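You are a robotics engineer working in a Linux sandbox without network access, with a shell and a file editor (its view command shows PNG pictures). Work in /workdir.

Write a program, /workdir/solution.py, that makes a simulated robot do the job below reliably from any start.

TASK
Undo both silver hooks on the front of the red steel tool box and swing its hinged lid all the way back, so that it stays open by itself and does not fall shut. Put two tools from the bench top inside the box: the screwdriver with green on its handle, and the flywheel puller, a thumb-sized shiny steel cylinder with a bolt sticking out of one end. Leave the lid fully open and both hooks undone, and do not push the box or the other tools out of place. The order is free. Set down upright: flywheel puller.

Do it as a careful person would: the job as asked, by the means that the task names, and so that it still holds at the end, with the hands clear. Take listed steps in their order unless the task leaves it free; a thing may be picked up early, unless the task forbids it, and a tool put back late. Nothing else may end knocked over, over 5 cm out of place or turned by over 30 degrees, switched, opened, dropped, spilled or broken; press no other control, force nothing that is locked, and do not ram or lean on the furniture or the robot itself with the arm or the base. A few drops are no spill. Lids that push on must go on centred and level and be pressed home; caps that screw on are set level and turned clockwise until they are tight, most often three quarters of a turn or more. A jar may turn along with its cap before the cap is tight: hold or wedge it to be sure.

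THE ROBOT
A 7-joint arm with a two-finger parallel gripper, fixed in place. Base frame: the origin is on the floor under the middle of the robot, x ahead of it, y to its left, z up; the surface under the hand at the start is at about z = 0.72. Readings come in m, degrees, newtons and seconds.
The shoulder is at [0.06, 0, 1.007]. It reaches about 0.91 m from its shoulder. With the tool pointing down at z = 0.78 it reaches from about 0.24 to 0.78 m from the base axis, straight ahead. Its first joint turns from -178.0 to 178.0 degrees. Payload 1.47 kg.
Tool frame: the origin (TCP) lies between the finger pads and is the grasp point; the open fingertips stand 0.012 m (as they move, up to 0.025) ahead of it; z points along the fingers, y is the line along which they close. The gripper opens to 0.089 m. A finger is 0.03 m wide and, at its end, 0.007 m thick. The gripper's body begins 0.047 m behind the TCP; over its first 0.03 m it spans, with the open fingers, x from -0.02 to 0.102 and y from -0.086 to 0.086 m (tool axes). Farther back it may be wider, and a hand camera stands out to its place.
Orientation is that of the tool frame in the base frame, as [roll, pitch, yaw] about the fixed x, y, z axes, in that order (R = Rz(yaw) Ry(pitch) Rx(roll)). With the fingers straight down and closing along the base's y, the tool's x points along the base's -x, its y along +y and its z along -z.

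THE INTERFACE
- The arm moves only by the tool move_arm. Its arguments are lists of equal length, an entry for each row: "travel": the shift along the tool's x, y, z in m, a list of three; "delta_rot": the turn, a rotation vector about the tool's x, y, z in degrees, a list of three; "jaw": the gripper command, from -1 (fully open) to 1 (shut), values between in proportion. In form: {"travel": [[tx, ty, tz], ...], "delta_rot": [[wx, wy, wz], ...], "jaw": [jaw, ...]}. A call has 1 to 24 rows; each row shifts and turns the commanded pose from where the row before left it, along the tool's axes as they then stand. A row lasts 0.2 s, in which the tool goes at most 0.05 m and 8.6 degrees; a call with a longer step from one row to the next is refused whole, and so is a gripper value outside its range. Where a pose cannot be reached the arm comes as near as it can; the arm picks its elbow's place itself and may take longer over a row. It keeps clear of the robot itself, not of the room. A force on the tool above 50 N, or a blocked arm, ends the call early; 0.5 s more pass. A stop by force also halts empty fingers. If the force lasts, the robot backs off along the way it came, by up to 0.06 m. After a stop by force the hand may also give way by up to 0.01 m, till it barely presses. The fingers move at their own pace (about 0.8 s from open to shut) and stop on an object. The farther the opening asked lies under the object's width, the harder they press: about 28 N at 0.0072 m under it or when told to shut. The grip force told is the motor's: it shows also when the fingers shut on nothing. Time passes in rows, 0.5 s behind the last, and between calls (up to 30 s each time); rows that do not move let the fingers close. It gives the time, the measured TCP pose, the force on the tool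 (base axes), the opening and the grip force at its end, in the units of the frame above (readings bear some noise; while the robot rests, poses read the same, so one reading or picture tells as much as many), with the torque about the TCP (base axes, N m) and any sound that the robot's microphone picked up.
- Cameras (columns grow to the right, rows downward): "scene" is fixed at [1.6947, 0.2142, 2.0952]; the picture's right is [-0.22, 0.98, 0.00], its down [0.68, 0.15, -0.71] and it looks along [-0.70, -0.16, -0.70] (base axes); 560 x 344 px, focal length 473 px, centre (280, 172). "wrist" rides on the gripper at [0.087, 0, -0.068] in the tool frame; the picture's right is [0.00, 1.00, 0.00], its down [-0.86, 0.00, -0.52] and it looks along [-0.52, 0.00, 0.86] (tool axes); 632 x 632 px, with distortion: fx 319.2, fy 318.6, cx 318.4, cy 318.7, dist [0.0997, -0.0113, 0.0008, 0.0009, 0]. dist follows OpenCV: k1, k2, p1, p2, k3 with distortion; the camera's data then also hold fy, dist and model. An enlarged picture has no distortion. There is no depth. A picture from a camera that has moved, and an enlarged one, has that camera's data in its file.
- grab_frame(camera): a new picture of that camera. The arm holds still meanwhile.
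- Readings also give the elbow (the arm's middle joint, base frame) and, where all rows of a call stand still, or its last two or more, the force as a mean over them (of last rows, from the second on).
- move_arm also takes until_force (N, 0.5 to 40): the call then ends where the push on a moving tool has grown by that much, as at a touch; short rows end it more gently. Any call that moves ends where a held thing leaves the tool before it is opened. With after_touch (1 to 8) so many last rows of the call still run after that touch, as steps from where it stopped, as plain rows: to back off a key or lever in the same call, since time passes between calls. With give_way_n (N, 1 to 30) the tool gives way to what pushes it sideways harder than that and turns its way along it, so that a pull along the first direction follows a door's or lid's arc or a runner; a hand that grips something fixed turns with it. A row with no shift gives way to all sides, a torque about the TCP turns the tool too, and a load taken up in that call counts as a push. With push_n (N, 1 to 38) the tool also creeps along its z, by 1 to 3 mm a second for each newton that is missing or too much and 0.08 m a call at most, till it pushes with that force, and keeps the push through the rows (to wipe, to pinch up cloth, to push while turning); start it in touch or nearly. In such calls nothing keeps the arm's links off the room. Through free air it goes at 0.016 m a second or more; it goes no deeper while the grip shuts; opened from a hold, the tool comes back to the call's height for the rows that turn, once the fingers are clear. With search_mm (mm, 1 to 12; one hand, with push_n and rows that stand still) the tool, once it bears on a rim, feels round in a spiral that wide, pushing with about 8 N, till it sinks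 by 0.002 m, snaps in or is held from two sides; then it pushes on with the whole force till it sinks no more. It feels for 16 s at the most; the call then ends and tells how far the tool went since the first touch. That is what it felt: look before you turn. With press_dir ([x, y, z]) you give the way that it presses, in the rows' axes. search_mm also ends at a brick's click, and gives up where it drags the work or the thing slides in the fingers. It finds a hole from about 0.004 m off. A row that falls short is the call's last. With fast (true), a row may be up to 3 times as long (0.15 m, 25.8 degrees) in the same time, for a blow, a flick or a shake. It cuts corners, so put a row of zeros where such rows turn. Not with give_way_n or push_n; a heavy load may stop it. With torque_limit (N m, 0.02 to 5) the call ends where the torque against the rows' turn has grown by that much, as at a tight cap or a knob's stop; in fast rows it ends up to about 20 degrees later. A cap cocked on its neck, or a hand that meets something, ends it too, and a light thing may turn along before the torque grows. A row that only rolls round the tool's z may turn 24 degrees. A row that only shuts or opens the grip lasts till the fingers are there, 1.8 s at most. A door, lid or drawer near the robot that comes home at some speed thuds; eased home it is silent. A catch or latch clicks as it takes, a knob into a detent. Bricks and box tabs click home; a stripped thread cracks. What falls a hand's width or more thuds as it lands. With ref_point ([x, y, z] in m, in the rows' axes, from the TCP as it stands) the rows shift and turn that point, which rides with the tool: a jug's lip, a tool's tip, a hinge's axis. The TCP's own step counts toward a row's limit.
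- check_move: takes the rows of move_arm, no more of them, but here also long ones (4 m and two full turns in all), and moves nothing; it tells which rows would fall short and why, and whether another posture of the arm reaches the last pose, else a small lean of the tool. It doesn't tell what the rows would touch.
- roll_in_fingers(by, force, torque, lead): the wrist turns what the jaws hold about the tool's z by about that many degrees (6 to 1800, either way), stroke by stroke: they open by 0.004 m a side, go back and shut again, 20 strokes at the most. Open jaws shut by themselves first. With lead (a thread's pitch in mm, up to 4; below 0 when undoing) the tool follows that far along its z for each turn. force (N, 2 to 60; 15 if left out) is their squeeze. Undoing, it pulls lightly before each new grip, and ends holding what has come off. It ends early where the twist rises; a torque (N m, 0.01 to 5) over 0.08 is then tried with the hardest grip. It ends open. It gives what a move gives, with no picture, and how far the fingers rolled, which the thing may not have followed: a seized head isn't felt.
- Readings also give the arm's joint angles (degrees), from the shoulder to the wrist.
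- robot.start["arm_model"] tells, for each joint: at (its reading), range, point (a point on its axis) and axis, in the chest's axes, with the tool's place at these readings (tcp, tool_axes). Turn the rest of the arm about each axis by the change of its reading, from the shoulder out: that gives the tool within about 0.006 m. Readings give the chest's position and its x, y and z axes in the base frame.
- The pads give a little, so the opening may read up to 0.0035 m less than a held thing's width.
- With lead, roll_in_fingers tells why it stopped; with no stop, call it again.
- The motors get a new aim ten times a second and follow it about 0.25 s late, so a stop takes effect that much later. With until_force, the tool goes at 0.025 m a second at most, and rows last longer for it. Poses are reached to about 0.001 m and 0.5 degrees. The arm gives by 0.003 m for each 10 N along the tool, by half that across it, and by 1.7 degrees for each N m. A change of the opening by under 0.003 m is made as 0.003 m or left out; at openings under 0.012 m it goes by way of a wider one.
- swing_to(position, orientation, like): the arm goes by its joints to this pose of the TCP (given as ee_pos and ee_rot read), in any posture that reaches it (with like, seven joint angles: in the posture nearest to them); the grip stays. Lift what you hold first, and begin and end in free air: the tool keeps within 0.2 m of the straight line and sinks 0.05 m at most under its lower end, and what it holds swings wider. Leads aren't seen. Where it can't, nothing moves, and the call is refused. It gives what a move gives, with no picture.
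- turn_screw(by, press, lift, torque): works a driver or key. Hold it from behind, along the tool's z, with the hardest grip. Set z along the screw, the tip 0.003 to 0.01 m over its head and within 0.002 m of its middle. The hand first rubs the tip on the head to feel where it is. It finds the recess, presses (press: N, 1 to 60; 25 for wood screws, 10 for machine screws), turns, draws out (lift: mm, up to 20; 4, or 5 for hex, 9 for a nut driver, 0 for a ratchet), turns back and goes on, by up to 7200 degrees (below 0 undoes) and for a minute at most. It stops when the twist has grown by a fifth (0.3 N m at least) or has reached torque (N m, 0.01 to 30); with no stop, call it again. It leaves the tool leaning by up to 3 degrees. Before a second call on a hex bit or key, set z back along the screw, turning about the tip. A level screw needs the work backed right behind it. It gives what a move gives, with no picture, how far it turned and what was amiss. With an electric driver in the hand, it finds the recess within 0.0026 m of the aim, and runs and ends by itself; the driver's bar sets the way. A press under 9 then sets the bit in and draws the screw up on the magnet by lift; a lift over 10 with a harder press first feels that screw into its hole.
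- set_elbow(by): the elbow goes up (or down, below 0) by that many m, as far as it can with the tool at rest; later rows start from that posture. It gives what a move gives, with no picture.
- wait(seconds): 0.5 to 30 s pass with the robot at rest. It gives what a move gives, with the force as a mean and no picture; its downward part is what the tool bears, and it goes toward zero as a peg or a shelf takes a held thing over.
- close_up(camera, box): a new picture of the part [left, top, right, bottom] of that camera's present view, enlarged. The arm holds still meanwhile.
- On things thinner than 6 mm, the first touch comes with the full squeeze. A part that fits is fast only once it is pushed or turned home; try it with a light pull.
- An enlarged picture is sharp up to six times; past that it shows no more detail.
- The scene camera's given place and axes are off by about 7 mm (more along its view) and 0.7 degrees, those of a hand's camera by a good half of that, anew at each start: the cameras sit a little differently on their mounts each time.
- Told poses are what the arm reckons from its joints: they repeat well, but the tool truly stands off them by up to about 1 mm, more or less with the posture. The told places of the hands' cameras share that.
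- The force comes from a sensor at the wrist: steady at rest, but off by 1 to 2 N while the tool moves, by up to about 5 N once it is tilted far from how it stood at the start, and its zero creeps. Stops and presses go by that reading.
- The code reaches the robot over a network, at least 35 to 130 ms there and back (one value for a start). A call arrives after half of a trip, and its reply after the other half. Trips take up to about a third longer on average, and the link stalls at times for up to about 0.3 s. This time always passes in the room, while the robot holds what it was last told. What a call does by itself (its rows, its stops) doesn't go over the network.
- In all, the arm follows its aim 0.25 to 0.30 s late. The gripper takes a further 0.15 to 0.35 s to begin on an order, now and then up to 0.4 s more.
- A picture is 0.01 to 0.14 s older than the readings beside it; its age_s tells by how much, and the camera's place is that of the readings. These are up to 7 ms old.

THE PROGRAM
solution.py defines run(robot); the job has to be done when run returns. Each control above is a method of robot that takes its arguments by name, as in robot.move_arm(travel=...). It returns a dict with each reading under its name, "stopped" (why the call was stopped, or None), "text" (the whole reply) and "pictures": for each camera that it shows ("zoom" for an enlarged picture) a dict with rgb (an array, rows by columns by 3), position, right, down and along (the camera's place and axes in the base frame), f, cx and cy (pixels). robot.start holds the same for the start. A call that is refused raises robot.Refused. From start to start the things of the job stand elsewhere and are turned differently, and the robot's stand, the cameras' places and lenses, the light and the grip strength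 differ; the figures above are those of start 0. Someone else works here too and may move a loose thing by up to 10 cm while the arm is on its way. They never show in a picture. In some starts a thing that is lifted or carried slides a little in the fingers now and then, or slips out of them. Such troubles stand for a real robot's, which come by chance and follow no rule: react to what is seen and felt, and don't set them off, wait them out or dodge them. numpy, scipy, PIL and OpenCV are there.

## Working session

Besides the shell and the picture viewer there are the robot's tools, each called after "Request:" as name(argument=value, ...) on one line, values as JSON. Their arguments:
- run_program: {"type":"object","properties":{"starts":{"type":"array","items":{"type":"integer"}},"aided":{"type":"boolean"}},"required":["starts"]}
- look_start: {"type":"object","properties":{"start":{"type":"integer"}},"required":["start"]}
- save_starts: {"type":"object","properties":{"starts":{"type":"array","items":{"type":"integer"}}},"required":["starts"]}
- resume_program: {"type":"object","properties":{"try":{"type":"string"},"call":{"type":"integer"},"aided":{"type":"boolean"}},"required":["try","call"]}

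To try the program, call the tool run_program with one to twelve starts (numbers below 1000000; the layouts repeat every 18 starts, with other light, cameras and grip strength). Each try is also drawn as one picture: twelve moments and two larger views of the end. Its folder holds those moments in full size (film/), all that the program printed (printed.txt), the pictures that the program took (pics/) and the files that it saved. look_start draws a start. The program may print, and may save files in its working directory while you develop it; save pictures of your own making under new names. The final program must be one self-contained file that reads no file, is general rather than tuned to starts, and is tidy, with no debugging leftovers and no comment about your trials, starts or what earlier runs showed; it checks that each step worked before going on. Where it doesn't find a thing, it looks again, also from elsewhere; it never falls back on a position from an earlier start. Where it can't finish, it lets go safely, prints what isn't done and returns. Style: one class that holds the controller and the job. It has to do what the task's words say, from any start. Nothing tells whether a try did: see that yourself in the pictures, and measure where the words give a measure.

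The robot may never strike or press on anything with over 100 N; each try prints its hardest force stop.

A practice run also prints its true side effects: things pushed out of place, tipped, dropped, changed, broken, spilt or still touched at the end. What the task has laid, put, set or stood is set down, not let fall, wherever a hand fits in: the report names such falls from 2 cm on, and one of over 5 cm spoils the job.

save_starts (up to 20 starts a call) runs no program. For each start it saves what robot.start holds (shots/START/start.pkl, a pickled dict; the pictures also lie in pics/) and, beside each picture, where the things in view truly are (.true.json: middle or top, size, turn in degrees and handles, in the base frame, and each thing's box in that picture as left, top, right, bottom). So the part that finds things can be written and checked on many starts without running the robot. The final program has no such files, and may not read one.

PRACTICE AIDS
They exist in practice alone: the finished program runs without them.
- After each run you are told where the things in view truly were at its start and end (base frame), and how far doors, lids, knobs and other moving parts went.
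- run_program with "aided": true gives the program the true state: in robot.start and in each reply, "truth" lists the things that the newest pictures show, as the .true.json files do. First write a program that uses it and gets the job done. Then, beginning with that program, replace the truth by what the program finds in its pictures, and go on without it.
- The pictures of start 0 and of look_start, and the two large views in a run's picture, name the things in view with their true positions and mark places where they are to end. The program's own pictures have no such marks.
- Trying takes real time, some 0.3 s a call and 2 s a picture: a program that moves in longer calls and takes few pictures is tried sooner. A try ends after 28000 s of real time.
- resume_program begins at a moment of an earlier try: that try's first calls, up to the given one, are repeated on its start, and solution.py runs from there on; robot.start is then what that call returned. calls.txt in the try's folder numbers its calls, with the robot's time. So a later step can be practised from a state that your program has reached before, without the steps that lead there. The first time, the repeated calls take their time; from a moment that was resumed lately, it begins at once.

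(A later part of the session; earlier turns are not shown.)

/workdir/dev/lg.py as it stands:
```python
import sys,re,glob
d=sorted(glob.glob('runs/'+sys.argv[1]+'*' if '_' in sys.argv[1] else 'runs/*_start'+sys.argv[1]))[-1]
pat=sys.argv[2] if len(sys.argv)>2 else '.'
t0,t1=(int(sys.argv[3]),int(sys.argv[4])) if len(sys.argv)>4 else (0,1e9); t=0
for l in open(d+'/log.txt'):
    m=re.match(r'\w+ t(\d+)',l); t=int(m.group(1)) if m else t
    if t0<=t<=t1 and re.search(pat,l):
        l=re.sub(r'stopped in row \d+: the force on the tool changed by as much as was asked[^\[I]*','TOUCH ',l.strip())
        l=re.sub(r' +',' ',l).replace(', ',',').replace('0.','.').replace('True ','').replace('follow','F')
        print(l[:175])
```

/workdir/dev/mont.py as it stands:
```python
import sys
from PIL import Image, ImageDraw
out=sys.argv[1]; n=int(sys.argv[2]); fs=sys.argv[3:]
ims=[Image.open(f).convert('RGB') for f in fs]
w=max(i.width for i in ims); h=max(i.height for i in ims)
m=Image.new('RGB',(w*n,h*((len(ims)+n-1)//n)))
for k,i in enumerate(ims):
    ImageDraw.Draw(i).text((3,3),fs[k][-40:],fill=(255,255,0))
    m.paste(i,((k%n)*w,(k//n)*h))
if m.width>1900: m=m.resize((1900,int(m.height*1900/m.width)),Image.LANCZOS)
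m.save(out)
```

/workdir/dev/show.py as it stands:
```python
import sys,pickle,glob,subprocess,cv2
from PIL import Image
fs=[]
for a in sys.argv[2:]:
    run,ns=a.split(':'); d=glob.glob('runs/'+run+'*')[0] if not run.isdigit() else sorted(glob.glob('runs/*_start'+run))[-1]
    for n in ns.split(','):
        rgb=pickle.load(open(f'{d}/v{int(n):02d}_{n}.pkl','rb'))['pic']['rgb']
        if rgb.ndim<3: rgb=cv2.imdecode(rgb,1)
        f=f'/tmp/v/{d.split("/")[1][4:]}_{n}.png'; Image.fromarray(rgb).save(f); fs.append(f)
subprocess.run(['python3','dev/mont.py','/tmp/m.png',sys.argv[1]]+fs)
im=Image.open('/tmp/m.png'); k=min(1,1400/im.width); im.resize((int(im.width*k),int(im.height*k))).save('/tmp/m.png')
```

```bash
cd /workdir && sed -n 330,660p dev/main.py
```

```text
        return view.centre + view.focal * seen[..., :2] / np.maximum(seen[..., 2:], 1e-3)

    def rays(self, view, pixels):
        return np.column_stack([(pixels - view.centre) / view.focal, np.ones(len(pixels))]) @ self.eye(view)[1].T

    def on_level(self, view, pixels, height):
        place, rays = self.eye(view)[0], self.rays(view, pixels)
        return place + rays * (height - place[2]) / np.minimum(rays[:, 2:], -0.05)

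    @staticmethod
    def sample(image, pixels, order=1):
        return map_coordinates(image, [pixels[..., 1], pixels[..., 0]], order=order)

    @staticmethod
    def edges(view, place, blur):
        """Edge directions as doubled angles, so that it is all one which side is brighter; blur is in m at a place."""
        sigma = blur * view.focal / np.linalg.norm(view.place - place)
        square = view.slope ** 2
        real, imaginary, strength = (cv2.GaussianBlur(part, (0, 0), sigma) for part in (square.real, square.imag, abs(square)))
        return np.complex64(-(real + 1j * imaginary) / (strength + 0.015 ** 2) * view.free)

    def shared_features(self, views):
        """For each pair of views, the pixels at which they show the same marks."""
        sift = cv2.SIFT_create(2500, contrastThreshold=0.012)
        marks = [(view, *sift.detectAndCompute(view.grey, view.free.astype(np.uint8))) for view in views]
        pairs = []
        for (one, spots, looks), (other, other_spots, other_looks) in combinations(marks, 2):
            if min(len(spots), len(other_spots)) < 2:
                continue
            matches = [a for a, b in cv2.BFMatcher().knnMatch(looks, other_looks, k=2) if a.distance < 0.75 * b.distance]
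            pixels = np.array([spots[m.queryIdx].pt + other_spots[m.trainIdx].pt for m in matches]).reshape(-1, 4) - 0.25
            pixels = pixels[abs(self.ray_gaps(one, other, pixels)) < 6]
            pairs.append((one, other, pixels))
        return pairs

    def ray_gaps(self, one, other, pixels):
        """By about how many pixels the two rays to each mark miss one another."""
        base = self.eye(other)[0] - self.eye(one)[0]
        first, second = self.rays(one, pixels[:, :2]), self.rays(other, pixels[:, 2:])
        normals = np.cross(base, first)
        return FOCAL * (normals * second).sum(1) / np.sqrt((normals ** 2 + np.cross(base, second) ** 2).sum(1))

    # ------------------------------------------------------------ seeing the box

    def frame(self):
        return turn(Z, self.box[2])

    def from_box(self, points):
        return np.asarray(points) @ self.frame().T + [self.box[0], self.box[1], BENCH]

    def to_box(self, points):
        return (points - [self.box[0], self.box[1], BENCH]) @ self.frame()

    def box_pose(self, offset, heading, pitch=0):
        return self.from_box(offset), self.frame() @ down(heading, pitch)

    def in_box(self, place):
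        return (abs(self.to_box(place)) < BODY_HALF)[:2].all()

    def near_box(self, place, margin):
        """Whether a place lies within a margin of the box and its open lid, seen from above."""
        return (abs(self.to_box(place) + [0, 0.045, 0]) < BODY_HALF + [margin, margin + 0.045, np.inf]).all()

    @staticmethod
    def blocks(box):
        """Body and lid of a box (x, y, turn, lid angle), each as its middle and half edges."""
        frame, origin = turn(Z, box[2]), np.array([box[0], box[1], BENCH])
        lid = frame @ turn(X, box[3])
        return [(origin + Z * BODY_HALF[2], frame * BODY_HALF), (origin + frame @ HINGE + lid @ LID_MIDDLE, lid * LID_HALF)]

    def cover(self, view, box):
        """How well the box's outline and the red part of the picture overlap, from 0 to 1."""
        red, free = view.redness[::4, ::4] > RED, view.free[::4, ::4]
        drawn = np.zeros(red.shape, np.uint8)
        for middle, halves in self.blocks(box):
            corners = self.project(view, middle + np.array(list(product((-1, 1), repeat=3))) @ halves.T)
            cv2.fillConvexPoly(drawn, cv2.convexHull(np.int32(corners.clip(-5e3, 5e3) * 4)), 1, shift=4)
        return (red & free & (drawn > 0)).sum() / max(1, (free & (red | (drawn > 0))).sum())

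    def outline(self, view, part, reach):
        """Points on the outline of body or lid, the red edge's pixel near each, and its normal."""
        middle, halves = self.blocks(self.box)[part]
        eye = np.linalg.solve(halves, self.eye(view)[0] - middle)
        points, along = [], []
        for axis, first, second in product(range(3), (-1, 1), (-1, 1)):
            corner = np.insert([first, second], axis, 0)
            if (corner * eye > 1).sum() == 1:
                spread = np.linspace(-0.92, 0.92, int(np.linalg.norm(halves[:, axis]) / 0.0035))
                points += [corner + t * np.eye(3)[axis] for t in spread]
                along += [halves[:, axis] * 0.01] * len(spread)
        points = np.array(points)
        places = middle + points @ halves.T
        pixels = self.project(view, places)
        normals = unit(self.project(view, places + along) - pixels)[:, ::-1] * [1, -1]
        normals *= np.sign(((pixels - self.project(view, middle)) * normals).sum(1))[:, None]
        offsets = np.arange(-reach, reach + 0.1, 0.5)
        drop = -gaussian_filter1d(
            self.sample(view.paint, pixels[:, None] + normals[:, None] * offsets[:, None]), 1.5, axis=1, order=1)
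        peak = drop[:, 1:-1].argmax(1) + 1
        before, top, after = (drop[np.arange(len(peak)), peak + k] for k in (-1, 0, 1))
        shift = offsets[peak] + 0.25 * np.clip((before - after) / np.minimum(before - 2 * top + after, -1e-6), -2, 2)
        pixels += normals * shift[:, None]
        inside, outside = pixels - 4 * normals, pixels + 4 * normals
        good = (self.sample(view.redness, inside) > RED) & (self.sample(view.redness, outside) < RED)
        good &= self.sample(view.free, pixels + reach * normals, 0) & self.sample(view.free, outside, 0)
        return points[good], pixels[good], normals[good]

    def fit_box(self, views, calibrate=False):
        """Fit the box to its red edges; with calibrate, the camera's mount along with it."""
        pairs = self.shared_features(views) if calibrate else []
        for reach in (14, 7, 4, 3):
            edges = [(view, part, *self.outline(view, part, reach)) for view in views for part in (0, 1)]
            last = self.box

            def misfit(values):
                if calibrate:
                    self.mount = values[4:]
                blocks = self.blocks(values)
                errors = [(values[:4] - last) / [0.02, 0.02, 5, 5 if last[3] else 0.001], self.mount / ([0.004] * 3 + [0.4] * 3)]
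                for view, part, points, pixels, normals in edges:
                    middle, halves = blocks[part]
                    errors.append(((self.project(view, middle + points @ halves.T) - pixels) * normals).sum(1))
                return np.concatenate(errors + [self.ray_gaps(*pair) for pair in pairs])

            guess = np.r_[self.box, self.mount] if calibrate else self.box
            values = least_squares(misfit, guess, loss="soft_l1", f_scale=0.5, x_scale="jac").x
            misfit(values)
            self.box = np.append(values[:3], values[3] if last[3] else 0)

    def match_box(self, view, guesses):
        """Lay the box over the red in a picture, from the best of some guesses; False if it isn't there."""
        fits = [climb(lambda box: self.cover(view, box) * (0 <= box[3] < LID_BACK + 7), guess, [0.02, 0.02, 6, 12], 4) for guess in guesses]
        box, cover = max(fits, key=lambda fit: fit[1])
        if cover < 0.65:
            return False
        self.box = np.append(box[:3], box[3] if box[3] > 15 else 0)
        self.fit_box([view])
        return True

    def find_box(self):
        """Find the shut box and its front, then calibrate the camera on it."""
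        for spot in ([0.5, 0.25], [0.55, 0.0], [0.4, 0.45], [0.45, -0.2]):
            place = np.append(spot, BENCH + 0.43)
            self.travel(place, down(90))
            view = self.look()
            count, _, stats, middles = cv2.connectedComponentsWithStats(np.uint8((view.redness > RED) & view.free))
            if count > 1:
                middle = self.on_level(view, middles[[1 + stats[1:, 4].argmax()]], BENCH + 0.12)[0]
                if self.match_box(view, [[middle[0], middle[1], angle, 0] for angle in (-45, 0, 45, 90)]):
                    break
        else:
            raise RuntimeError("the tool box is not to be seen")
        # The handle sits off the lid's middle, toward the hooks.
        bar = HINGE + HANDLE + np.outer(np.linspace(-0.04, 0.04, 17), X)
        front, back = (self.sample(view.silver, self.project(view, self.from_box(bar * [1, s, 1]))).mean() for s in (1, -1))
        self.box[2] = wrap(self.box[2] + 180 * (back > front))
        views = [view]
        for pose in (([-0.04, 0.09, 0.33], 125), ([0.04, 0.09, 0.3], 55), ([0, 0.12, 0.28], 90), ([0, 0.14, 0.24], 90, -15)):
            self.go(*self.box_pose(*pose))
            views.append(self.look())
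        self.fit_box(views, calibrate=True)

    def view_box(self, poses):
        """Look at the box from the first of these poses that shows it, and renew its pose and lid angle."""
        for pose in poses:
            self.go(*self.box_pose(*pose))
            view = self.look()
            if self.match_box(view, [np.append(self.box[:3], lid) for lid in (0, LID_BACK)]):
                return view
        raise RuntimeError("the tool box is no longer to be seen")

    def view_front(self):
        return self.view_box([([0, 0.14, 0.24], 90, -15), ([0, 0.14, 0.32], 90, -10), ([0, 0.12, 0.4], 90)])

    def view_top(self):
        return self.view_box([([0, 0.03, 0.38], 90), ([0, 0.09, 0.4], 90)])

    def hook_point(self, side, angle, points):
        """Where points of the hook at side -1 or 1 lie when it is swung out by angle."""
        return self.from_box((HOOK_PIVOT + points @ turn(Y, angle).T) * [side, 1, 1])

    def hook_angle(self, view, side):
        angles = np.arange(0, 91, 3)
        shanks = np.array([self.hook_point(side, angle, HOOK_SHANK) for angle in angles])
        return angles[np.log(self.sample(view.silver, self.project(view, shanks)) + 10).mean(1).argmax()]

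    # ---------------------------------------------------------- seeing the tools

    def see_screwdriver(self, views):
        """The likely screwdrivers: two green bands in line with a shaft."""
        found = []
        for view in views:
            _, _, stats, middles = cv2.connectedComponentsWithStats(np.uint8((view.greenness > GREEN) & view.free))
            spots = self.on_level(view, middles[1:], BENCH + DRIVER_RADIUS)
            areas = stats[1:, 4] * (np.linalg.norm(spots - view.place, axis=1) / view.focal) ** 2
            for neck, butt in product(spots[(areas > 3e-5) & (areas < 1.2e-3)], repeat=2):
                if abs(np.linalg.norm(neck - butt) - (GREEN_NECK - GREEN_BUTT)) < 0.022:
                    axis = unit(neck - butt)
                    middle = neck - GREEN_NECK * axis
                    shaft = self.project(view, middle + np.outer(np.linspace(0.01, 0.055, 20), axis))
                    run = unit(shaft[-1] - shaft[0]) @ [1, -1j]
                    score = (self.sample(self.edges(view, middle, 0.003), shaft) * run ** 2).real.mean()
                    found.append(SimpleNamespace(
                        name="screwdriver", score=score, place=middle + DRIVER_GRIP * axis, axis=axis,
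                        widths=(0.018, 0.028), ends=middle + np.outer((-DRIVER_HALF, DRIVER_HALF), axis)))
        return found

    def likeness(self, sights, places, frame):
        """How well the edges seen fit a puller with these axes, for some places of it that lie close together."""
        total, shown, middle = 0, 0, places.mean(0)
        for view, edges, eye, axes in sights:
            marks = puller_marks(tuple(np.rint(8 * unit(eye - middle) @ frame)))
            points, tangents = (part @ frame.T @ axes for part in marks)
            seen = np.float32((places - eye) @ axes)[:, None] + np.float32(points)
            run = (tangents - seen[0] * tangents[:, 2:] / seen[0, :, 2:]) @ [1, -1j, 0]
            bare = run == 0
            # With weights that sum to nothing, a bundle of bars is no likeness.
            weights = (run[~bare] / abs(run[~bare])) ** 2
            pixels = np.float32(view.centre) + view.focal * seen[..., :2] / np.maximum(seen[..., 2:], 1e-3)
            met = cv2.remap(edges[..., None].view(np.float32), pixels, None, cv2.INTER_LINEAR).view(np.complex64)[..., 0]
            total += (met[:, ~bare] @ (weights - weights.mean())).real / len(weights)
            total -= 0.2 * abs(met[:, bare]).mean(1) if bare.any() else 0.06
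            shown += (met != 0).mean(1)
        return total / np.maximum(shown, 0.8 * len(sights))

    def see_puller(self, views, around, span):
        """The likely pullers within span of a place, standing or lying."""
        rough, sharp = ([(view, self.edges(view, around, blur), *self.eye(view)) for view in views] for blur in (0.0012, 0.0005))
        stances = [(PULLER_GRIP, turn(Z, yaw)) for yaw in (0, 20, 40)]
        stances += [(PULLER_RADIUS, turn(Z, yaw) @ turn(Y, 90)) for yaw in range(0, 360, 15)]
        tile = np.array(list(product(np.arange(-7.5, 8) * 0.003, np.arange(-7.5, 8) * 0.003, [0])))
        guesses = []
        for x, y in product(np.arange(-5, 6) * 0.048, repeat=2):
            spots = tile + [around[0] + x, around[1] + y, BENCH]
            busy = [abs(self.sample(edges, self.project(view, spots + 0.015 * Z))).mean() for view, edges, _, _ in rough]
            if np.hypot(x, y) < span + 0.024 and np.mean(busy) > 0.12:
                for height, frame in stances:
                    scores = self.likeness(rough, spots + height * Z, frame)
                    guesses.append((scores.max(), spots[scores.argmax()] + height * Z, frame))
        found = []
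        for _, place, frame in sorted(guesses, key=lambda guess: -guess[0])[:12]:
            def fit(change):
                return self.likeness(sharp, place[None] + change[:3], frame @ turn(change[3:], 1))[0]

            # A lying one may be propped up by something.
            lies = frame[2, 2] < 0.9
            change, score = climb(fit, np.zeros(6), [0.0012, 0.0012, 0.0012 * lies, 5 * lies, 5 * lies, 16], 3)
            place, axis = place + change[:3], frame @ turn(change[3:], 1) @ Z
            found.append(SimpleNamespace(
                name="puller", score=score, place=place, axis=axis,
                widths=(0.024, 0.033), ends=place + np.outer((-PULLER_GRIP, PULLER[-1][1] - PULLER_GRIP), axis)))
        return found

    def see(self, name, views, around, span, least):
        """The sightings of a tool near a place that score at least so much, best first."""
        found = self.see_puller(views, around, span) if name == "puller" else self.see_screwdriver(views)
        return sorted((tool for tool in found if tool.score > least), key=lambda tool: -tool.score)

    def look_for(self, name, around, span):
        """A picture for finding a tool near a place; the small puller takes an enlarged one."""
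        return self.look(around, span + 0.03) if name == "puller" else self.look()

    # ----------------------------------------------------------- hooks and lid

    def swing_hook(self, side, angle):
        """Take a hook by its knob and swing it outward, down to its stop."""
        far = self.bearing(self.place) * side > 0
        axes = self.frame() @ turn(Y, -20 * side * far) @ down(90, -15)

        def pose(at):
            return self.hook_point(side, at, HOOK_KNOB) - axes @ [-0.015, 0, 0.015], axes

        self.opening = 0.0245
        self.go(pose(angle)[0] - 0.08 * axes[:, 2], axes)
        if not self.feel(0.08 * axes[:, 2], 5) and 0.008 < self.grip(0.0062) < 0.016:
            if self.follow([pose(at) for at in np.arange(angle + 6, 85, 6)]):
                self.feel(-0.025 * Z, 5, 0.003)
        self.grip(0.022)
        self.go(self.place - 0.11 * axes[:, 2])
        self.opening = OPEN

    def swing_lid(self):
        """Take the lid by its handle and lead it round the hinge to its stop."""
        def pose(at):
            axes = self.frame() @ turn(X, 0.7 * at) @ down(0)
            return self.from_box(HINGE + turn(X, at) @ HANDLE) - 0.008 * axes[:, 2], axes

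        angle = self.box[3]
        place, axes = pose(angle)
        self.opening = 0.04
        self.go(place - 0.08 * axes[:, 2], axes)
        if not self.feel(0.08 * axes[:, 2], 5) and 0.007 < self.grip(0) < 0.014:
            if self.follow([pose(at) for at in np.arange(angle + 4, LID_BACK - 3, 4)]):
                self.follow([pose(at) for at in np.arange(LID_BACK - 3, LID_BACK + 1.1)])
        self.grip(0.031)
        back = self.place - 0.06 * self.axes[:, 2]
        self.go_through([(back, self.axes), (np.append(back[:2], TRAVEL_Z + 0.02), self.frame() @ down(0))])
        self.withdraw()

    # --------------------------------------------------------------- the tools

    def headings(self, tool):
        """The headings for taking a tool, those first that keep the camera over the near bench."""
        def awkwardness(heading):
            camera = tool.place + 0.11 * down(heading)[:, 0]
            cramped = abs(self.wrist_turn(tool.place, heading)) > 165
            return 10 * self.near_box(camera, 0.05) + 10 * cramped + np.linalg.norm(camera[:2])

        if tool.axis[2] > 0.9:
            return sorted(self.box[2] + np.arange(0, 360, 60), key=awkwardness)
        return sorted(direction(tool.axis) + np.array([0, 180]), key=awkwardness)

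    def grasps(self, tool):
        """The tool's axes for taking a thing, best first: they lean as far as reach needs, then more for room."""
        along, across = self.frame().T[:2]
        if self.in_box(tool.place):
            x, y, _ = self.to_box(tool.place)
            return [turn(along, np.clip(500 * y, -22, 18)) @ turn(across, np.clip(-500 * (x - np.clip(x, -0.1, 0.1)), -25, 25))
                    @ self.frame() @ down(180 * (x > 0))]
        beyond = np.linalg.norm(tool.place - self.drawn_in(tool.place))
        lean, outward = np.degrees(np.arcsin(min(beyond / 0.24, 0.5))), turn(Z, self.bearing(tool.place)) @ -Y
        off_lid = 20 * self.near_box(tool.place, 0.07)
        leans = [turn(along, off_lid) @ turn(outward, lean), turn(along, off_lid - 18) @ turn(outward, lean),
                 turn(along, off_lid) @ turn(outward, max(lean + 10, 28))]
        return [leaning @ down(heading) for leaning in leans for heading in self.headings(tool)[:2]]

    @staticmethod
    def grip_place(tool, axes):
        """Where the TCP goes to hold a thing as deep as the fingertips stay off the bench."""
        tips = 0.012 * abs(axes[2, 0]) + 0.029 * abs(axes[2, 1]) - 0.025 * axes[2, 2]
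        return tool.place - max(0.01, (BENCH + 0.0035 + tips - tool.place[2]) / -axes[2, 2]) * axes[:, 2]
```

```bash
cd /workdir && sed -n 660,1000p dev/main.py; cat dev/dbg.py; cat dev/e8.py
```

```text
        return tool.place - max(0.01, (BENCH + 0.0035 + tips - tool.place[2]) / -axes[2, 2]) * axes[:, 2]

    def look_over(self, guess, height, span, least):
        """Look from two sides, with the hand at a height over the place where a tool may be."""
        heading, views = self.headings(guess)[0], []
        for side in (heading + 50 * np.sign(self.wrist_turn(guess.place, heading)), heading):
            place = self.drawn_in(np.append(guess.place[:2], height) + 0.015 * down(side)[:, 0])
            (self.shift_to if views else self.travel)(place, down(side))
            views.append(self.look_for(guess.name, guess.place, span))
        return self.see(guess.name, views, guess.place, span, least)

    def sightings(self, name):
        """Where a tool may be: first where it last was, then what views from high over the bench show."""
        if name in self.last_seen:
            yield self.last_seen.pop(name)
        tried = []
        for spot in self.from_box(SURVEY):
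            for tool in self.look_over(SimpleNamespace(name=name, place=spot, axis=Z), TRAVEL_Z, 0.2, 0.17):
                if all(np.linalg.norm(tool.place - place) > 0.03 for place in tried):
                    tried.append(tool.place)
                    yield tool

    def examine(self, guess):
        """Look as closely as the box and its lid allow; the tool that is there or near by, or None."""
        height = TRAVEL_Z if self.near_box(guess.place, 0.09) else CLOSE_Z
        return next(iter(self.look_over(guess, height, 0.11, 0.27)), None)

    def find(self, name):
        for guess in self.sightings(name):
            tool = self.examine(guess)
            if tool and np.linalg.norm(tool.place - guess.place) > 0.02:
                tool = self.examine(tool)
            if tool:
                self.last_seen[name] = tool
                return tool
        raise RuntimeError(f"the {name} is not to be seen")

    def still_there(self, tool, within):
        """The tool as it is seen now, if it has stayed as it was; else None."""
        view = self.look_for(tool.name, tool.place, 0.02)
        seen = next(iter(self.see(tool.name, [view], tool.place, 0.02, 0.3)), None)
        if seen and seen.axis @ tool.axis > 0.97 and np.linalg.norm(seen.place - tool.place) < within:
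            return seen

    def reach_round(self, tool, place):
        """Bring the fingers down beside a tool; where a tip meets something next to it, once more and narrower."""
        for opening in (tool.widths[1] + 0.002, None):
            if not self.feel(place - self.place, 5):
                return True
            short = np.linalg.norm(place - self.place)
            if short > 0.016:
                return False
            self.go(self.place - 0.002 * self.axes[:, 2])
            if opening:
                self.grip(opening)
        return short < 0.01

    def close_on(self, tool):
        """Shut the fingers; where they catch something low beside the tool, once more from higher up."""
        width = self.grip(0)
        if tool.widths[1] < width < tool.widths[1] + 0.012:
            self.grip(width + 0.006)
            self.go(self.place - 0.006 * self.axes[:, 2])
            width = self.grip(0)
        return tool.widths[0] < width < tool.widths[1]

    def take(self, tool, axes, wary):
        """Close in on a tool, looking again on the way, shut the fingers on it and lift it; False if that fails."""
        hover = self.grip_place(tool, axes) - 0.08 * axes[:, 2]
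        above = self.drawn_in(hover + (CLOSE_Z - hover[2]) / axes[2, 2] * axes[:, 2])
        if self.place[2] > CLOSE_Z + 0.01 or np.abs(self.axes - axes).max() > 0.5:
            self.travel(above, axes)
        if self.in_box(tool.place):
            self.lead_elbow_off_lid()
        self.opening = 0.048
        back = [(self.place, self.axes)]
        seen = self.follow([(hover, axes)], until_force=8) and self.still_there(tool, 0.012)
        if seen:
            if seen.axis[2] < 0.9:
                axes = turn(Z, wrap(direction(seen.axis) - direction(tool.axis))) @ axes
            place = self.grip_place(seen, axes)
            back.insert(0, (place - 0.075 * axes[:, 2], axes))
            self.go(*back[0])
            if self.reach_round(seen, place) and (not wary or self.still_there(seen, 0.007)):
                if self.close_on(seen):
                    self.note_load(seen)
                else:
                    self.grip(0.048)
        self.go_through(back[:1] if self.load else back)
        return self.load is not None

    def note_load(self, tool):
        """Note how a tool sits between the fingers, in the tool frame, and where it was taken from."""
        grip, *ends = (np.vstack([tool.place, tool.ends]) - self.place) @ self.axes * [1, 0, 1]
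        self.load = SimpleNamespace(
            name=tool.name, grip=grip, ends=np.array(ends), axis=unit(tool.axis @ self.axes * [1, 0, 1]), up=self.axes[2],
            height=tool.place[2] - BENCH, home=(self.place, self.axes))

    def holding(self):
        return self.load is not None and self.state["width"] > 0.008

    def resting_pose(self, spot, heading):
        """The tool's place and axes that have the load resting on a spot."""
        axes = down(heading, np.degrees(np.arctan2(self.load.up[0], -self.load.up[2])))
        return spot + self.load.height * Z - axes @ self.load.grip, axes

    def set_down(self, place, axes):
        """Lower the load from over this pose until it stands, and let go of it."""
        load = self.load
        for force in (4, 8):
            touched = self.feel(place - 0.015 * Z - self.place, force, 0.006)
            if self.place[2] < place[2] + 0.005:
                break
        if not (touched and self.holding()) or self.place[2] > place[2] + 0.035:
            raise RuntimeError(f"the {load.name} was not set down")
        self.grip(self.state["width"] + 0.013)
        self.load = None
        self.last_seen[load.name] = SimpleNamespace(name=load.name, place=place + axes @ load.grip, axis=axes @ load.axis)
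        self.go(self.place - 0.14 * axes[:, 2])

    def bare_spot(self):
        """The middle of the emptiest patch of bench behind the box."""
        self.travel(*self.box_pose([-0.12, -0.6, 0.36], 90))
        view = self.look()
        spots = self.from_box([(x, y, 0) for x in np.linspace(-0.18, -0.08, 6) for y in np.linspace(-0.66, -0.54, 7)])
        patch = [radius * turn(Z, angle) @ X for radius in np.arange(0.005, 0.12, 0.005) for angle in range(0, 360, 6)]
        return spots[abs(self.sample(view.slope, self.project(view, spots[:, None] + patch))).mean(1).argmin()]

    def clear_away(self):
        """Carry the puller to bare bench; a lying one is laid with its head toward the robot's right."""
        self.spot = self.bare_spot()
        heading = self.bearing(self.spot) - 120 + 180 * (self.load.axis[0] < -0.7)
        place, axes = self.resting_pose(self.spot, heading)
        self.travel(place + 0.04 * Z, axes)
        self.set_down(place, axes)

    def stand_up(self):
        """Turn the lying puller, taken with the hand leaning over its head, onto its foot."""
        self.load.up, self.load.height = self.load.axis, PULLER_GRIP
        place, axes = self.resting_pose(self.spot, self.bearing(self.spot))
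        self.go(np.append(self.place[:2], BENCH + 0.17))
        self.shift_to(place + 0.13 * Z, axes)
        self.set_down(place, axes)

    def pick(self, name):
        """Find a tool and lift it off the bench; a puller that lies on its side is stood up first."""
        for _ in range(12):
            tool = self.find(name)
            misses = sum(np.linalg.norm(tool.place - place) < 0.015 for place in self.missed)
            lies = name == "puller" and tool.axis[2] < 0.9
            ready = lies and self.spot is not None and np.linalg.norm(tool.place - self.spot) < 0.04
            ready = ready and abs(wrap(direction(tool.axis) - self.bearing(tool.place) + 120)) < 40
            grasps = [down(direction(tool.axis), -30)] if ready else self.grasps(tool)
            if misses >= len(grasps) + 2:
                break
            axes = grasps[misses % len(grasps)]
            if not self.take(tool, axes, wary=misses < 2):
                self.missed.append(tool.place)
            elif ready:
                self.stand_up()
            elif lies or (name == "puller" and abs(self.load.up[0]) > 0.25):
                self.clear_away()
            else:
                return
        raise RuntimeError(f"the fingers get no hold of the {name}")

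    def spot_in_box(self, axes):
        """Where along the box the load goes: to an end, as far as the hand fits, and off the other tool."""
        load = self.load
        points = (np.vstack([HAND, load.ends]) - load.grip) @ axes.T @ self.frame()[:, 0]
        spots = np.linspace(-BODY_HALF[0] - points.min(), BODY_HALF[0] - 0.02 - points.max(), 20)
        if load.name == "screwdriver":
            return spots[-1]
        other = self.inside.get("screwdriver")
        taken = self.to_box(np.linspace(*other.ends))[:, :2] if other else []
        return max(spots, key=lambda x: min([0.03] + [np.linalg.norm(point - [x, 0]) for point in taken]))

    def put_in_box(self, name):
        """Fetch a tool and set it down on the box's middle line, the puller on its foot."""
        self.put.discard(name)
        self.pick(name)
        self.travel(*self.box_pose([0, 0.03, 0.38], 90))
        self.view_top()
        if not self.holding() or self.box[3] < LID_BACK - 4:
            raise RuntimeError(f"the {name} can't be put in")
        _, axes = self.resting_pose(self.place, self.box[2])
        place, axes = self.resting_pose(self.from_box([self.spot_in_box(axes), 0, FLOOR]), self.box[2])
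        self.travel(place + 0.13 * Z, axes)
        self.lead_elbow_off_lid()
        self.set_down(place, axes)
        self.put.add(name)
        self.withdraw()

    def withdraw(self):
        """Put back what is still held, and bring the open hand high over the box."""
        self.rest()
        if self.holding():
            place, axes = self.load.home
            self.travel(place + 0.06 * Z, axes)
            self.set_down(place, axes)
        self.load = None
        self.travel(*self.box_pose([0, 0.03, 0.38], 90))

    def let_go(self):
        """Lower what is still held onto what lies under it, open the fingers and back off."""
        with suppress(RuntimeError, self.robot.Refused):
            self.rest()
            if self.holding():
                self.feel((BENCH + 0.02 - self.place[2]) * Z, 4)
            self.load = None
            self.grip(self.state["width"] + 0.013)
            self.rise()

    # ------------------------------------------------------------------ the job

    def inspect(self):
        """Look the box over. Gives what is left to do, each with its step if that can be taken now."""
        left = {}
        view = self.view_front()
        for side, name in ((-1, "right"), (1, "left")):
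            angle = self.hook_angle(view, side)
            if angle < HOOK_UNDONE:
                left[f"undo the {name} hook"] = partial(self.swing_hook, side, angle)
        is_open = self.box[3] > LID_BACK - 4
        if not is_open:
            left["swing the lid back"] = None if left else self.swing_lid
        views = []
        for pose in (([0.05, -0.02, 0.36], 130), ([-0.05, -0.02, 0.36], 50)) if is_open and self.last_seen else ():
            self.go(*self.box_pose(*pose))
            views.append(self.look(self.from_box([0, 0, 0]), 0.21))
        self.inside = {}
        for name in ("screwdriver", "puller"):
            found = self.see(name, views, self.from_box([0, 0, 0]), 0.17, 0.25) if views else []
            tool = next((tool for tool in found if self.in_box(tool.place)), None)
            if tool:
                self.inside[name] = self.last_seen[name] = tool
            if not (tool and name in self.put and (name == "screwdriver" or tool.axis[2] > 0.9)):
                left[f"put the {name} into the box"] = partial(self.put_in_box, name) if is_open else None
        return left

    def do_job(self):
        """Look, take the next step and look again, until nothing is left or nothing more can be done."""
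        left, tries = ["the whole job"], Counter()
        try:
            self.find_box()
            while True:
                left = self.inspect()
                task = next((task for task, step in left.items() if step and tries[task] < TRIES), None)
                if task is None:
                    break
                tries[task] += 1
                try:
                    left[task]()
                except (RuntimeError, self.robot.Refused) as trouble:
                    print(f"Trying to {task}: {trouble}")
                    self.withdraw()
        except (RuntimeError, self.robot.Refused) as trouble:
            print(f"Stopped: {trouble}")
            self.let_go()
        print("Not done: " + "; ".join(left) if left else "Done.")


def run(robot):
    ToolBoxJob(robot).do_job()


# ---- development logging
import pickle, inspect
np.set_printoptions(precision=4, suppress=True, linewidth=250)
def _log(*a):
    with open('log.txt','a') as f: print(*a,file=f)
def _who():
    return '<'.join(f.function for f in inspect.stack()[2:9] if f.function not in ('w','see','look_over','look_for','look','run','<module>','_run_code','go_through','<genexpr>'))
def _wrap(name,show):
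    f=getattr(ToolBoxJob,name)
    def w(self,*a,**k):
        r=f(self,*a,**k); _log(name,show(self,r,a)); return r
    setattr(ToolBoxJob,name,w)
def _st(s,r,a):
    o=s.state; t=''
    for x in o.get('truth',[]):
        if x['name'] in ('flywheel puller','flat screwdriver'):
            p,R=s.measured(); c=R.T@(np.array(x['centre'])-p)
            if np.linalg.norm(c)<.08: t+=' INHAND %s yaw %s tilt %s'%((c*1e3).round(),x['yaw'],x['tilt'])
    return 't%.0f %s p%s h%.0f q%s f%s w%s %s %s%s [%s]'%(o['time'],r,np.array(o['ee_pos']).round(3),direction(s.axes[:,0]),np.round(o['joint angles']).astype(int).tolist(),o['ft_force'],o['width'],o.get('sound') or '',(o['stopped'] or '')[:110],t,_who())
for n in ('follow','grip','swing'): _wrap(n,_st)
def _top(r):
    out=[]
    for t in sorted(r,key=lambda t:-t.score):
        if all(np.linalg.norm(t.place-o.place)>.03 for o in out): out.append(t)
    return out[:2]
for n in ('see_screwdriver','see_puller'): _wrap(n,lambda s,r,a:' '.join('%s ax%s s%.2f;'%(t.place,t.axis.round(2),t.score) for t in _top(r))+' [%s]'%_who())
_wrap('hook_angle',lambda s,r,a:r)
_wrap('fit_box',lambda s,r,a:'%s %s'%(s.box,(s.mount*[1e3,1e3,1e3,1,1,1]).round(1)))
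_prep=ToolBoxJob.prepare; _n=[0]
def _prepare(self,pic,width):
    _n[0]+=1; pickle.dump(dict(pic={**pic,'rgb':cv2.imencode('.png',pic['rgb'])[1]},width=width,truth=getattr(self,'_truth',None) or self.state.get('truth',[]),box=self.box,mount=self.mount,cast=self.cast,who=_who(),tag=getattr(self,'_tag','')),open('v%02d_%d.pkl'%(_n[0],_n[0]),'wb'))
    _log('VIEW',_n[0],*[(x['name'][:4],x['centre'],x['yaw'],x['tilt']) for x in self.state.get('truth',[]) if x['name'] in ('flywheel puller','flat screwdriver')])
    return _prep(self,pic,width)
ToolBoxJob.prepare=_prepare


# ---- development: leave the tools at odd places, then fetch them with the real routines
def _scatter(j,rng,name,home,k):
    for _ in range(100):
        ang=rng.uniform(-130,60) if name=='puller' else rng.uniform(-70,70)
        spot=home+turn(Z,ang)@X*rng.uniform(.05,.10)
        b=j.to_box(spot)
        gap=(b[1]+.5)*.97-(b[0]-.095)*.24
        if name=='puller' and gap>.04 and not (b[0]<.11 and b[1]>-.44): break
        if name!='puller' and b[0]<.06: break
    topple=name=='puller' and k%3!=2
    bear=j.bearing(spot); beyond=np.linalg.norm(spot-j.drawn_in(spot))
    if name=='puller':
        h=rng.uniform(75,170) if topple else 130
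        axes=down(h,-33 if topple else -15)
    else: axes=down(rng.choice([100,140,-100,180]))
    place=spot+(j.load.height+.004*topple)*Z-axes@j.load.grip
    j.travel(place+.05*Z,axes); j.feel(-.06*Z,3,.006); j.grip(.055); j.load=None; j.go(j.place-.1*axes[:,2])
    j.last_seen[name]=SimpleNamespace(name=name,place=home,axis=Z); j.missed=[]
    print('scatter',name,b.round(3),'topple' if topple else '')
def run(robot):
    j=ToolBoxJob(robot); rng=np.random.default_rng(int(abs(robot.start['pictures']['wrist']['rgb'].sum()))%100000)
    j.find_box()
    for _ in range(3): next(iter(j.inspect().values()))()
    j.inspect()
    home=j.from_box([.125,-.365,0])
    if WHAT=='screwdriver': home=j.from_box([-.04,-.58,0])
    for k in range(ROUNDS+1):
        t0=j.state['time']; n0=_n[0]
        try:
            j.pick(WHAT); print(' picked after %.0f s, %d views, %d misses'%(j.state['time']-t0,_n[0]-n0,len(j.missed)),'t=%.0f'%j.state['time'])
            if k<ROUNDS: _scatter(j,rng,WHAT,home,k)
        except (RuntimeError,robot.Refused) as e:
            print(' FAILED t=%.0f'%j.state['time'],str(e)[:150]); j.withdraw()
```

```bash
cd /workdir && ls runs/017_start4 | head -30; cat runs/017_start4/printed.txt; python3 dev/lg.py 017_start4 '.' 110 150 | cut -c1-330; echo ......; python3 dev/lg.py 017_start4 '.' 325 392 | cut -c1-330
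```

```text
calls.txt
film
film.png
log.txt
pics
printed.txt
solution.py
v01_1.pkl
v02_2.pkl
v03_3.pkl
v04_4.pkl
v05_5.pkl
v06_6.pkl
v07_7.pkl
v08_8.pkl
v09_9.pkl
v10_10.pkl
v11_11.pkl
v12_12.pkl
v13_13.pkl
v14_14.pkl
v15_15.pkl
v16_16.pkl
v17_17.pkl
v18_18.pkl
v19_19.pkl
v20_20.pkl
v21_21.pkl
v22_22.pkl
v23_23.pkl
 picked after 40 s, 6 views, 0 misses t=127
 FAILED t=134 the force on the tool passed its limit at 87 N (the readings are from after the stop); the commanded pose is now the measured one
 picked after 43 s, 6 views, 0 misses t=210
scatter screwdriver [ 0.009 -0.568  0.   ] 
 picked after 48 s, 6 views, 0 misses t=281
scatter screwdriver [ 0.023 -0.55   0.   ] 
 FAILED t=370 stopped in row 4: the force on the tool changed by as much as was asked; the commanded pose now lies on the row's line, as far along as the tool got
 FAILED t=390 stopped in row 4: the force on the tool changed by as much as was asked; the commanded pose now lies on the row's line, as far along as the tool got
 FAILED t=410 stopped in row 4: the force on the tool changed by as much as was asked; the commanded pose now lies on the row's line, as far along as the tool got
 FAILED t=429 stopped in row 4: the force on the tool changed by as much as was asked; the commanded pose now lies on the row's line, as far along as the tool got
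swing t110 p[ .532 -.359 .954] h172 q[-33,25,-6,86,3,69,150] f[-.1,.1,.2] w.0888 [shift_to<examine<find<pick]
VIEW 13 ('flyw',[.675,-.155,.74],18.0,0) ('flat',[.507,-.361,.731],175.0,0)
see_screwdriver [ .5466 -.364 .731 ] ax[-.99 .1 . ] s.97; [examine<find<pick]
F t117 p[ .547 -.364 .829] h174 q[-32,35,-6,92,4,54,146] f[.3,.6,.2] w.0483 [take<pick<_run_module_as_main]
VIEW 14 ('flyw',[.675,-.155,.74],18.0,0) ('flat',[.507,-.361,.731],175.0,0)
see_screwdriver [ .5469 -.3643 .731 ] ax[-.99 .1 . ] s.98; [still_there<take<pick]
F t119 p[ .547 -.365 .823] h174 q[-32,36,-6,92,4,53,146] f[.1,.0,.2] w.0483 [go<take<pick]
F t123 p[ .548 -.365 .748] h174 q[-33,43,-4,93,4,44,146] f[-.2,.5,-.2] w.0483 INHAND [41. -. 17.] yaw 175.0 tilt 0 [feel<reach_round<take<pick]
VIEW 15 ('flyw',[.675,-.155,.74],18.0,0) ('flat',[.507,-.361,.731],175.0,0)
see_screwdriver [ .5465 -.3644 .731 ] ax[-.99 .1 . ] s.97; [still_there<take<pick]
grip t126 .0227 p[ .547 -.365 .748] h174 q[-33,43,-4,93,4,44,146] f[.1,.5,.0] w.0227 INHAND [41. -. 18.] yaw 175.0 tilt 0 [close_on<take<pick]
F t127 p[ .546 -.364 .822] h174 q[-32,35,-6,92,4,53,146] f[.0,.5,-1.0] w.0227 INHAND [41. -1. 17.] yaw 175.0 tilt 0 [take<pick]
F t129 p[ .546 -.363 1.079] h174 q[-33,30,-6,58,3,92,148] f[-.4,.2,-1.2] w.0227 INHAND [4. -. 17.] yaw 175.0 tilt 0 [rise<travel<_scatter]
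swing t141 p[ .547 -.365 1.08 ] h174 q[-22,33,-26,56,14,94,142] f[.0,.2,-.8] w.0224 INHAND [64. 2. 3.] yaw 173.0 tilt 16 [shift_to<travel<withdraw]
F t146 p[ .547 -.365 .955] h174 q[-17,30,-27,81,14,72,141] f[-.1,.3,-.6] w.0224 INHAND [64. 1. 31.] yaw 173.0 tilt 16 [creep<travel<withdraw]
......
F t328 p[ .582 -.328 .954] h47 q[-33,30,1,79,0,71,-79] f[-.6,.1,.0] w.0888 [creep<travel<examine<find]
VIEW 30 ('flyw',[.675,-.155,.74],18.0,0) ('flat',[.578,-.379,.731],-81.0,0)
swing t331 p[ .57 -.323 .955] h97 q[-33,27,1,83,-1,70,-129] f[-.1,.6,.1] w.0888 [shift_to<examine<find<pick]
VIEW 31 ('flyw',[.675,-.155,.74],18.0,0) ('flat',[.578,-.379,.731],-81.0,0)
see_screwdriver [ .5725 -.3386 .731 ] ax[ .14 -.99 . ] s.98; [examine<find<pick]
F t338 p[ .572 -.339 .828] h98 q[-34,36,1,90,-1,54,-131] f[-.1,.3,.3] w.048 [take<pick<_run_module_as_main]
VIEW 32 ('flyw',[.675,-.155,.74],18.0,0) ('flat',[.578,-.379,.731],-81.0,0)
see_screwdriver [ .5725 -.3389 .731 ] ax[ .14 -.99 . ] s.98; [still_there<take<pick]
F t340 p[ .573 -.339 .823] h98 q[-34,37,1,90,-1,54,-131] f[-.2,.0,.4] w.048 [go<take<pick]
F t344 p[ .573 -.339 .748] h98 q[-35,44,1,91,-1,45,-131] f[-.2,.2,.3] w.048 [feel<reach_round<take<pick]
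VIEW 33 ('flyw',[.675,-.155,.74],18.0,0) ('flat',[.648,-.424,.725],-79.0,175)
see_screwdriver [still_there<take<pick]
F t347 p[ .57 -.322 .956] h97 q[-34,27,2,83,-1,70,-128] f[-.4,.5,.8] w.048 [take<pick]
F t349 p[ .57 -.323 1.08 ] h97 q[-34,29,3,59,-2,92,-129] f[-.2,-.2,.6] w.048 [rise<travel<examine<find]
grip t350 .0883 p[ .57 -.323 1.08 ] h97 q[-34,29,3,59,-2,92,-129] f[-.1,-.1,-.2] w.0883 [rise<travel<examine<find<pick]
swing t352 p[ .58 -.326 1.08 ] h48 q[-32,32,0,54,0,94,-80] f[-.3,.2,-.2] w.0883 [shift_to<travel<examine<find<pick]
F t358 p[ .582 -.326 .955] h48 q[-32,30,0,78,0,72,-80] f[-.2,.0,.1] w.0883 [creep<travel<examine<find]
VIEW 34 ('flyw',[.675,-.155,.74],18.0,0) ('flat',[.648,-.424,.725],-79.0,175)
swing t360 p[ .57 -.324 .955] h98 q[-34,27,2,83,-1,70,-130] f[-.3,.3,.0] w.0883 [shift_to<examine<find<pick]
VIEW 35 ('flyw',[.675,-.155,.74],18.0,0) ('flat',[.648,-.424,.725],-79.0,175)
see_screwdriver [ .6399 -.3843 .731 ] ax[ .18 -.98 . ] s.95; [examine<find<pick]
F t364 p[ .57 -.324 1.08 ] h98 q[-33,29,2,59,-1,92,-130] f[-.3,-.1,.2] w.0883 [rise<travel<examine<find]
swing t365 p[ .578 -.328 1.08 ] h50 q[-32,32,0,54,0,94,-83] f[.3,.2,.2] w.0883 [shift_to<travel<examine<find<pick]
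F t370 False p[ .614 -.353 .986] h50 q[-32,40,0,56,0,83,-83] f[-2.1,-1.3,.7] w.0883 TOUCH [creep<travel<examine<find]
F t374 p[ .578 -.328 1.078] h50 q[-32,32,0,55,0,93,-83] f[.0,-.1,.1] w.0883 [rise<travel<withdraw]
swing t376 p[.55 .24 1.1 ] h90 q[25,15,2,76,-1,89,-64] f[-.2,.1,-.1] w.0883 [shift_to<travel<withdraw]
swing t379 p[ .585 -.105 1.08 ] h70 q[-11,12,-1,84,0,84,-81] f[-.2,.0,-.1] w.0883 [shift_to<travel<sightings<find<pick]
VIEW 36 ('flyw',[.675,-.155,.74],18.0,0) ('flat',[.648,-.424,.725],-79.0,175)
swing t382 p[ .571 -.106 1.08 ] h120 q[-14,9,2,88,0,84,-131] f[-.1,.2,.1] w.0883 [shift_to<sightings<find<pick]
VIEW 37 ('flyw',[.675,-.155,.74],18.0,0) ('flat',[.648,-.424,.725],-79.0,175)
see_screwdriver [ .6401 -.3847 .731 ] ax[ .18 -.98 . ] s.70; [sightings<find<pick]
swing t385 p[ .578 -.328 1.08 ] h50 q[-33,32,1,54,0,94,-82] f[.2,.0,.0] w.0883 [shift_to<travel<examine<find<pick]
F t390 False p[ .614 -.352 .986] h50 q[-33,41,1,56,0,83,-83] f[-.4,-2.2,1.4] w.0883 TOUCH [creep<travel<examine<find]
```

```bash
cd /workdir && grep -n -E ' 1(2[7-9]|3[0-9]|4[0-2])\.' runs/017_start4/calls.txt | cut -c1-400; head -5 runs/017_start4/calls.txt | cut -c1-300; grep -n -E 't1(29|3[0-9]|41) ' runs/017_start4/log.txt | cut -c1-400; python3 dev/show.py 2 017_start4:15,33,35,37
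```

```text
75:75 129.1 s move_arm
76:76 134.3 s swing_to
77:77 135.5 s wait
78:78 140.8 s swing_to
1 2.1 s swing_to
2 3.2 s wait
3 3.3 s grab_frame
4 5.1 s move_arm
5 6.2 s wait
77:follow t129 True p[ 0.546 -0.363  1.079] h174 q[-33, 30, -6, 58, 3, 92, 148] f[-0.4, 0.2, -1.2] w0.0227   INHAND [40. -0. 17.] yaw 175.0 tilt 0 [rise<travel<_scatter]
78:swing t141 True p[ 0.547 -0.365  1.08 ] h174 q[-22, 33, -26, 56, 14, 94, 142] f[0.0, 0.2, -0.8] w0.0224   INHAND [64.  2. 30.] yaw 173.0 tilt 16 [shift_to<travel<withdraw]
```

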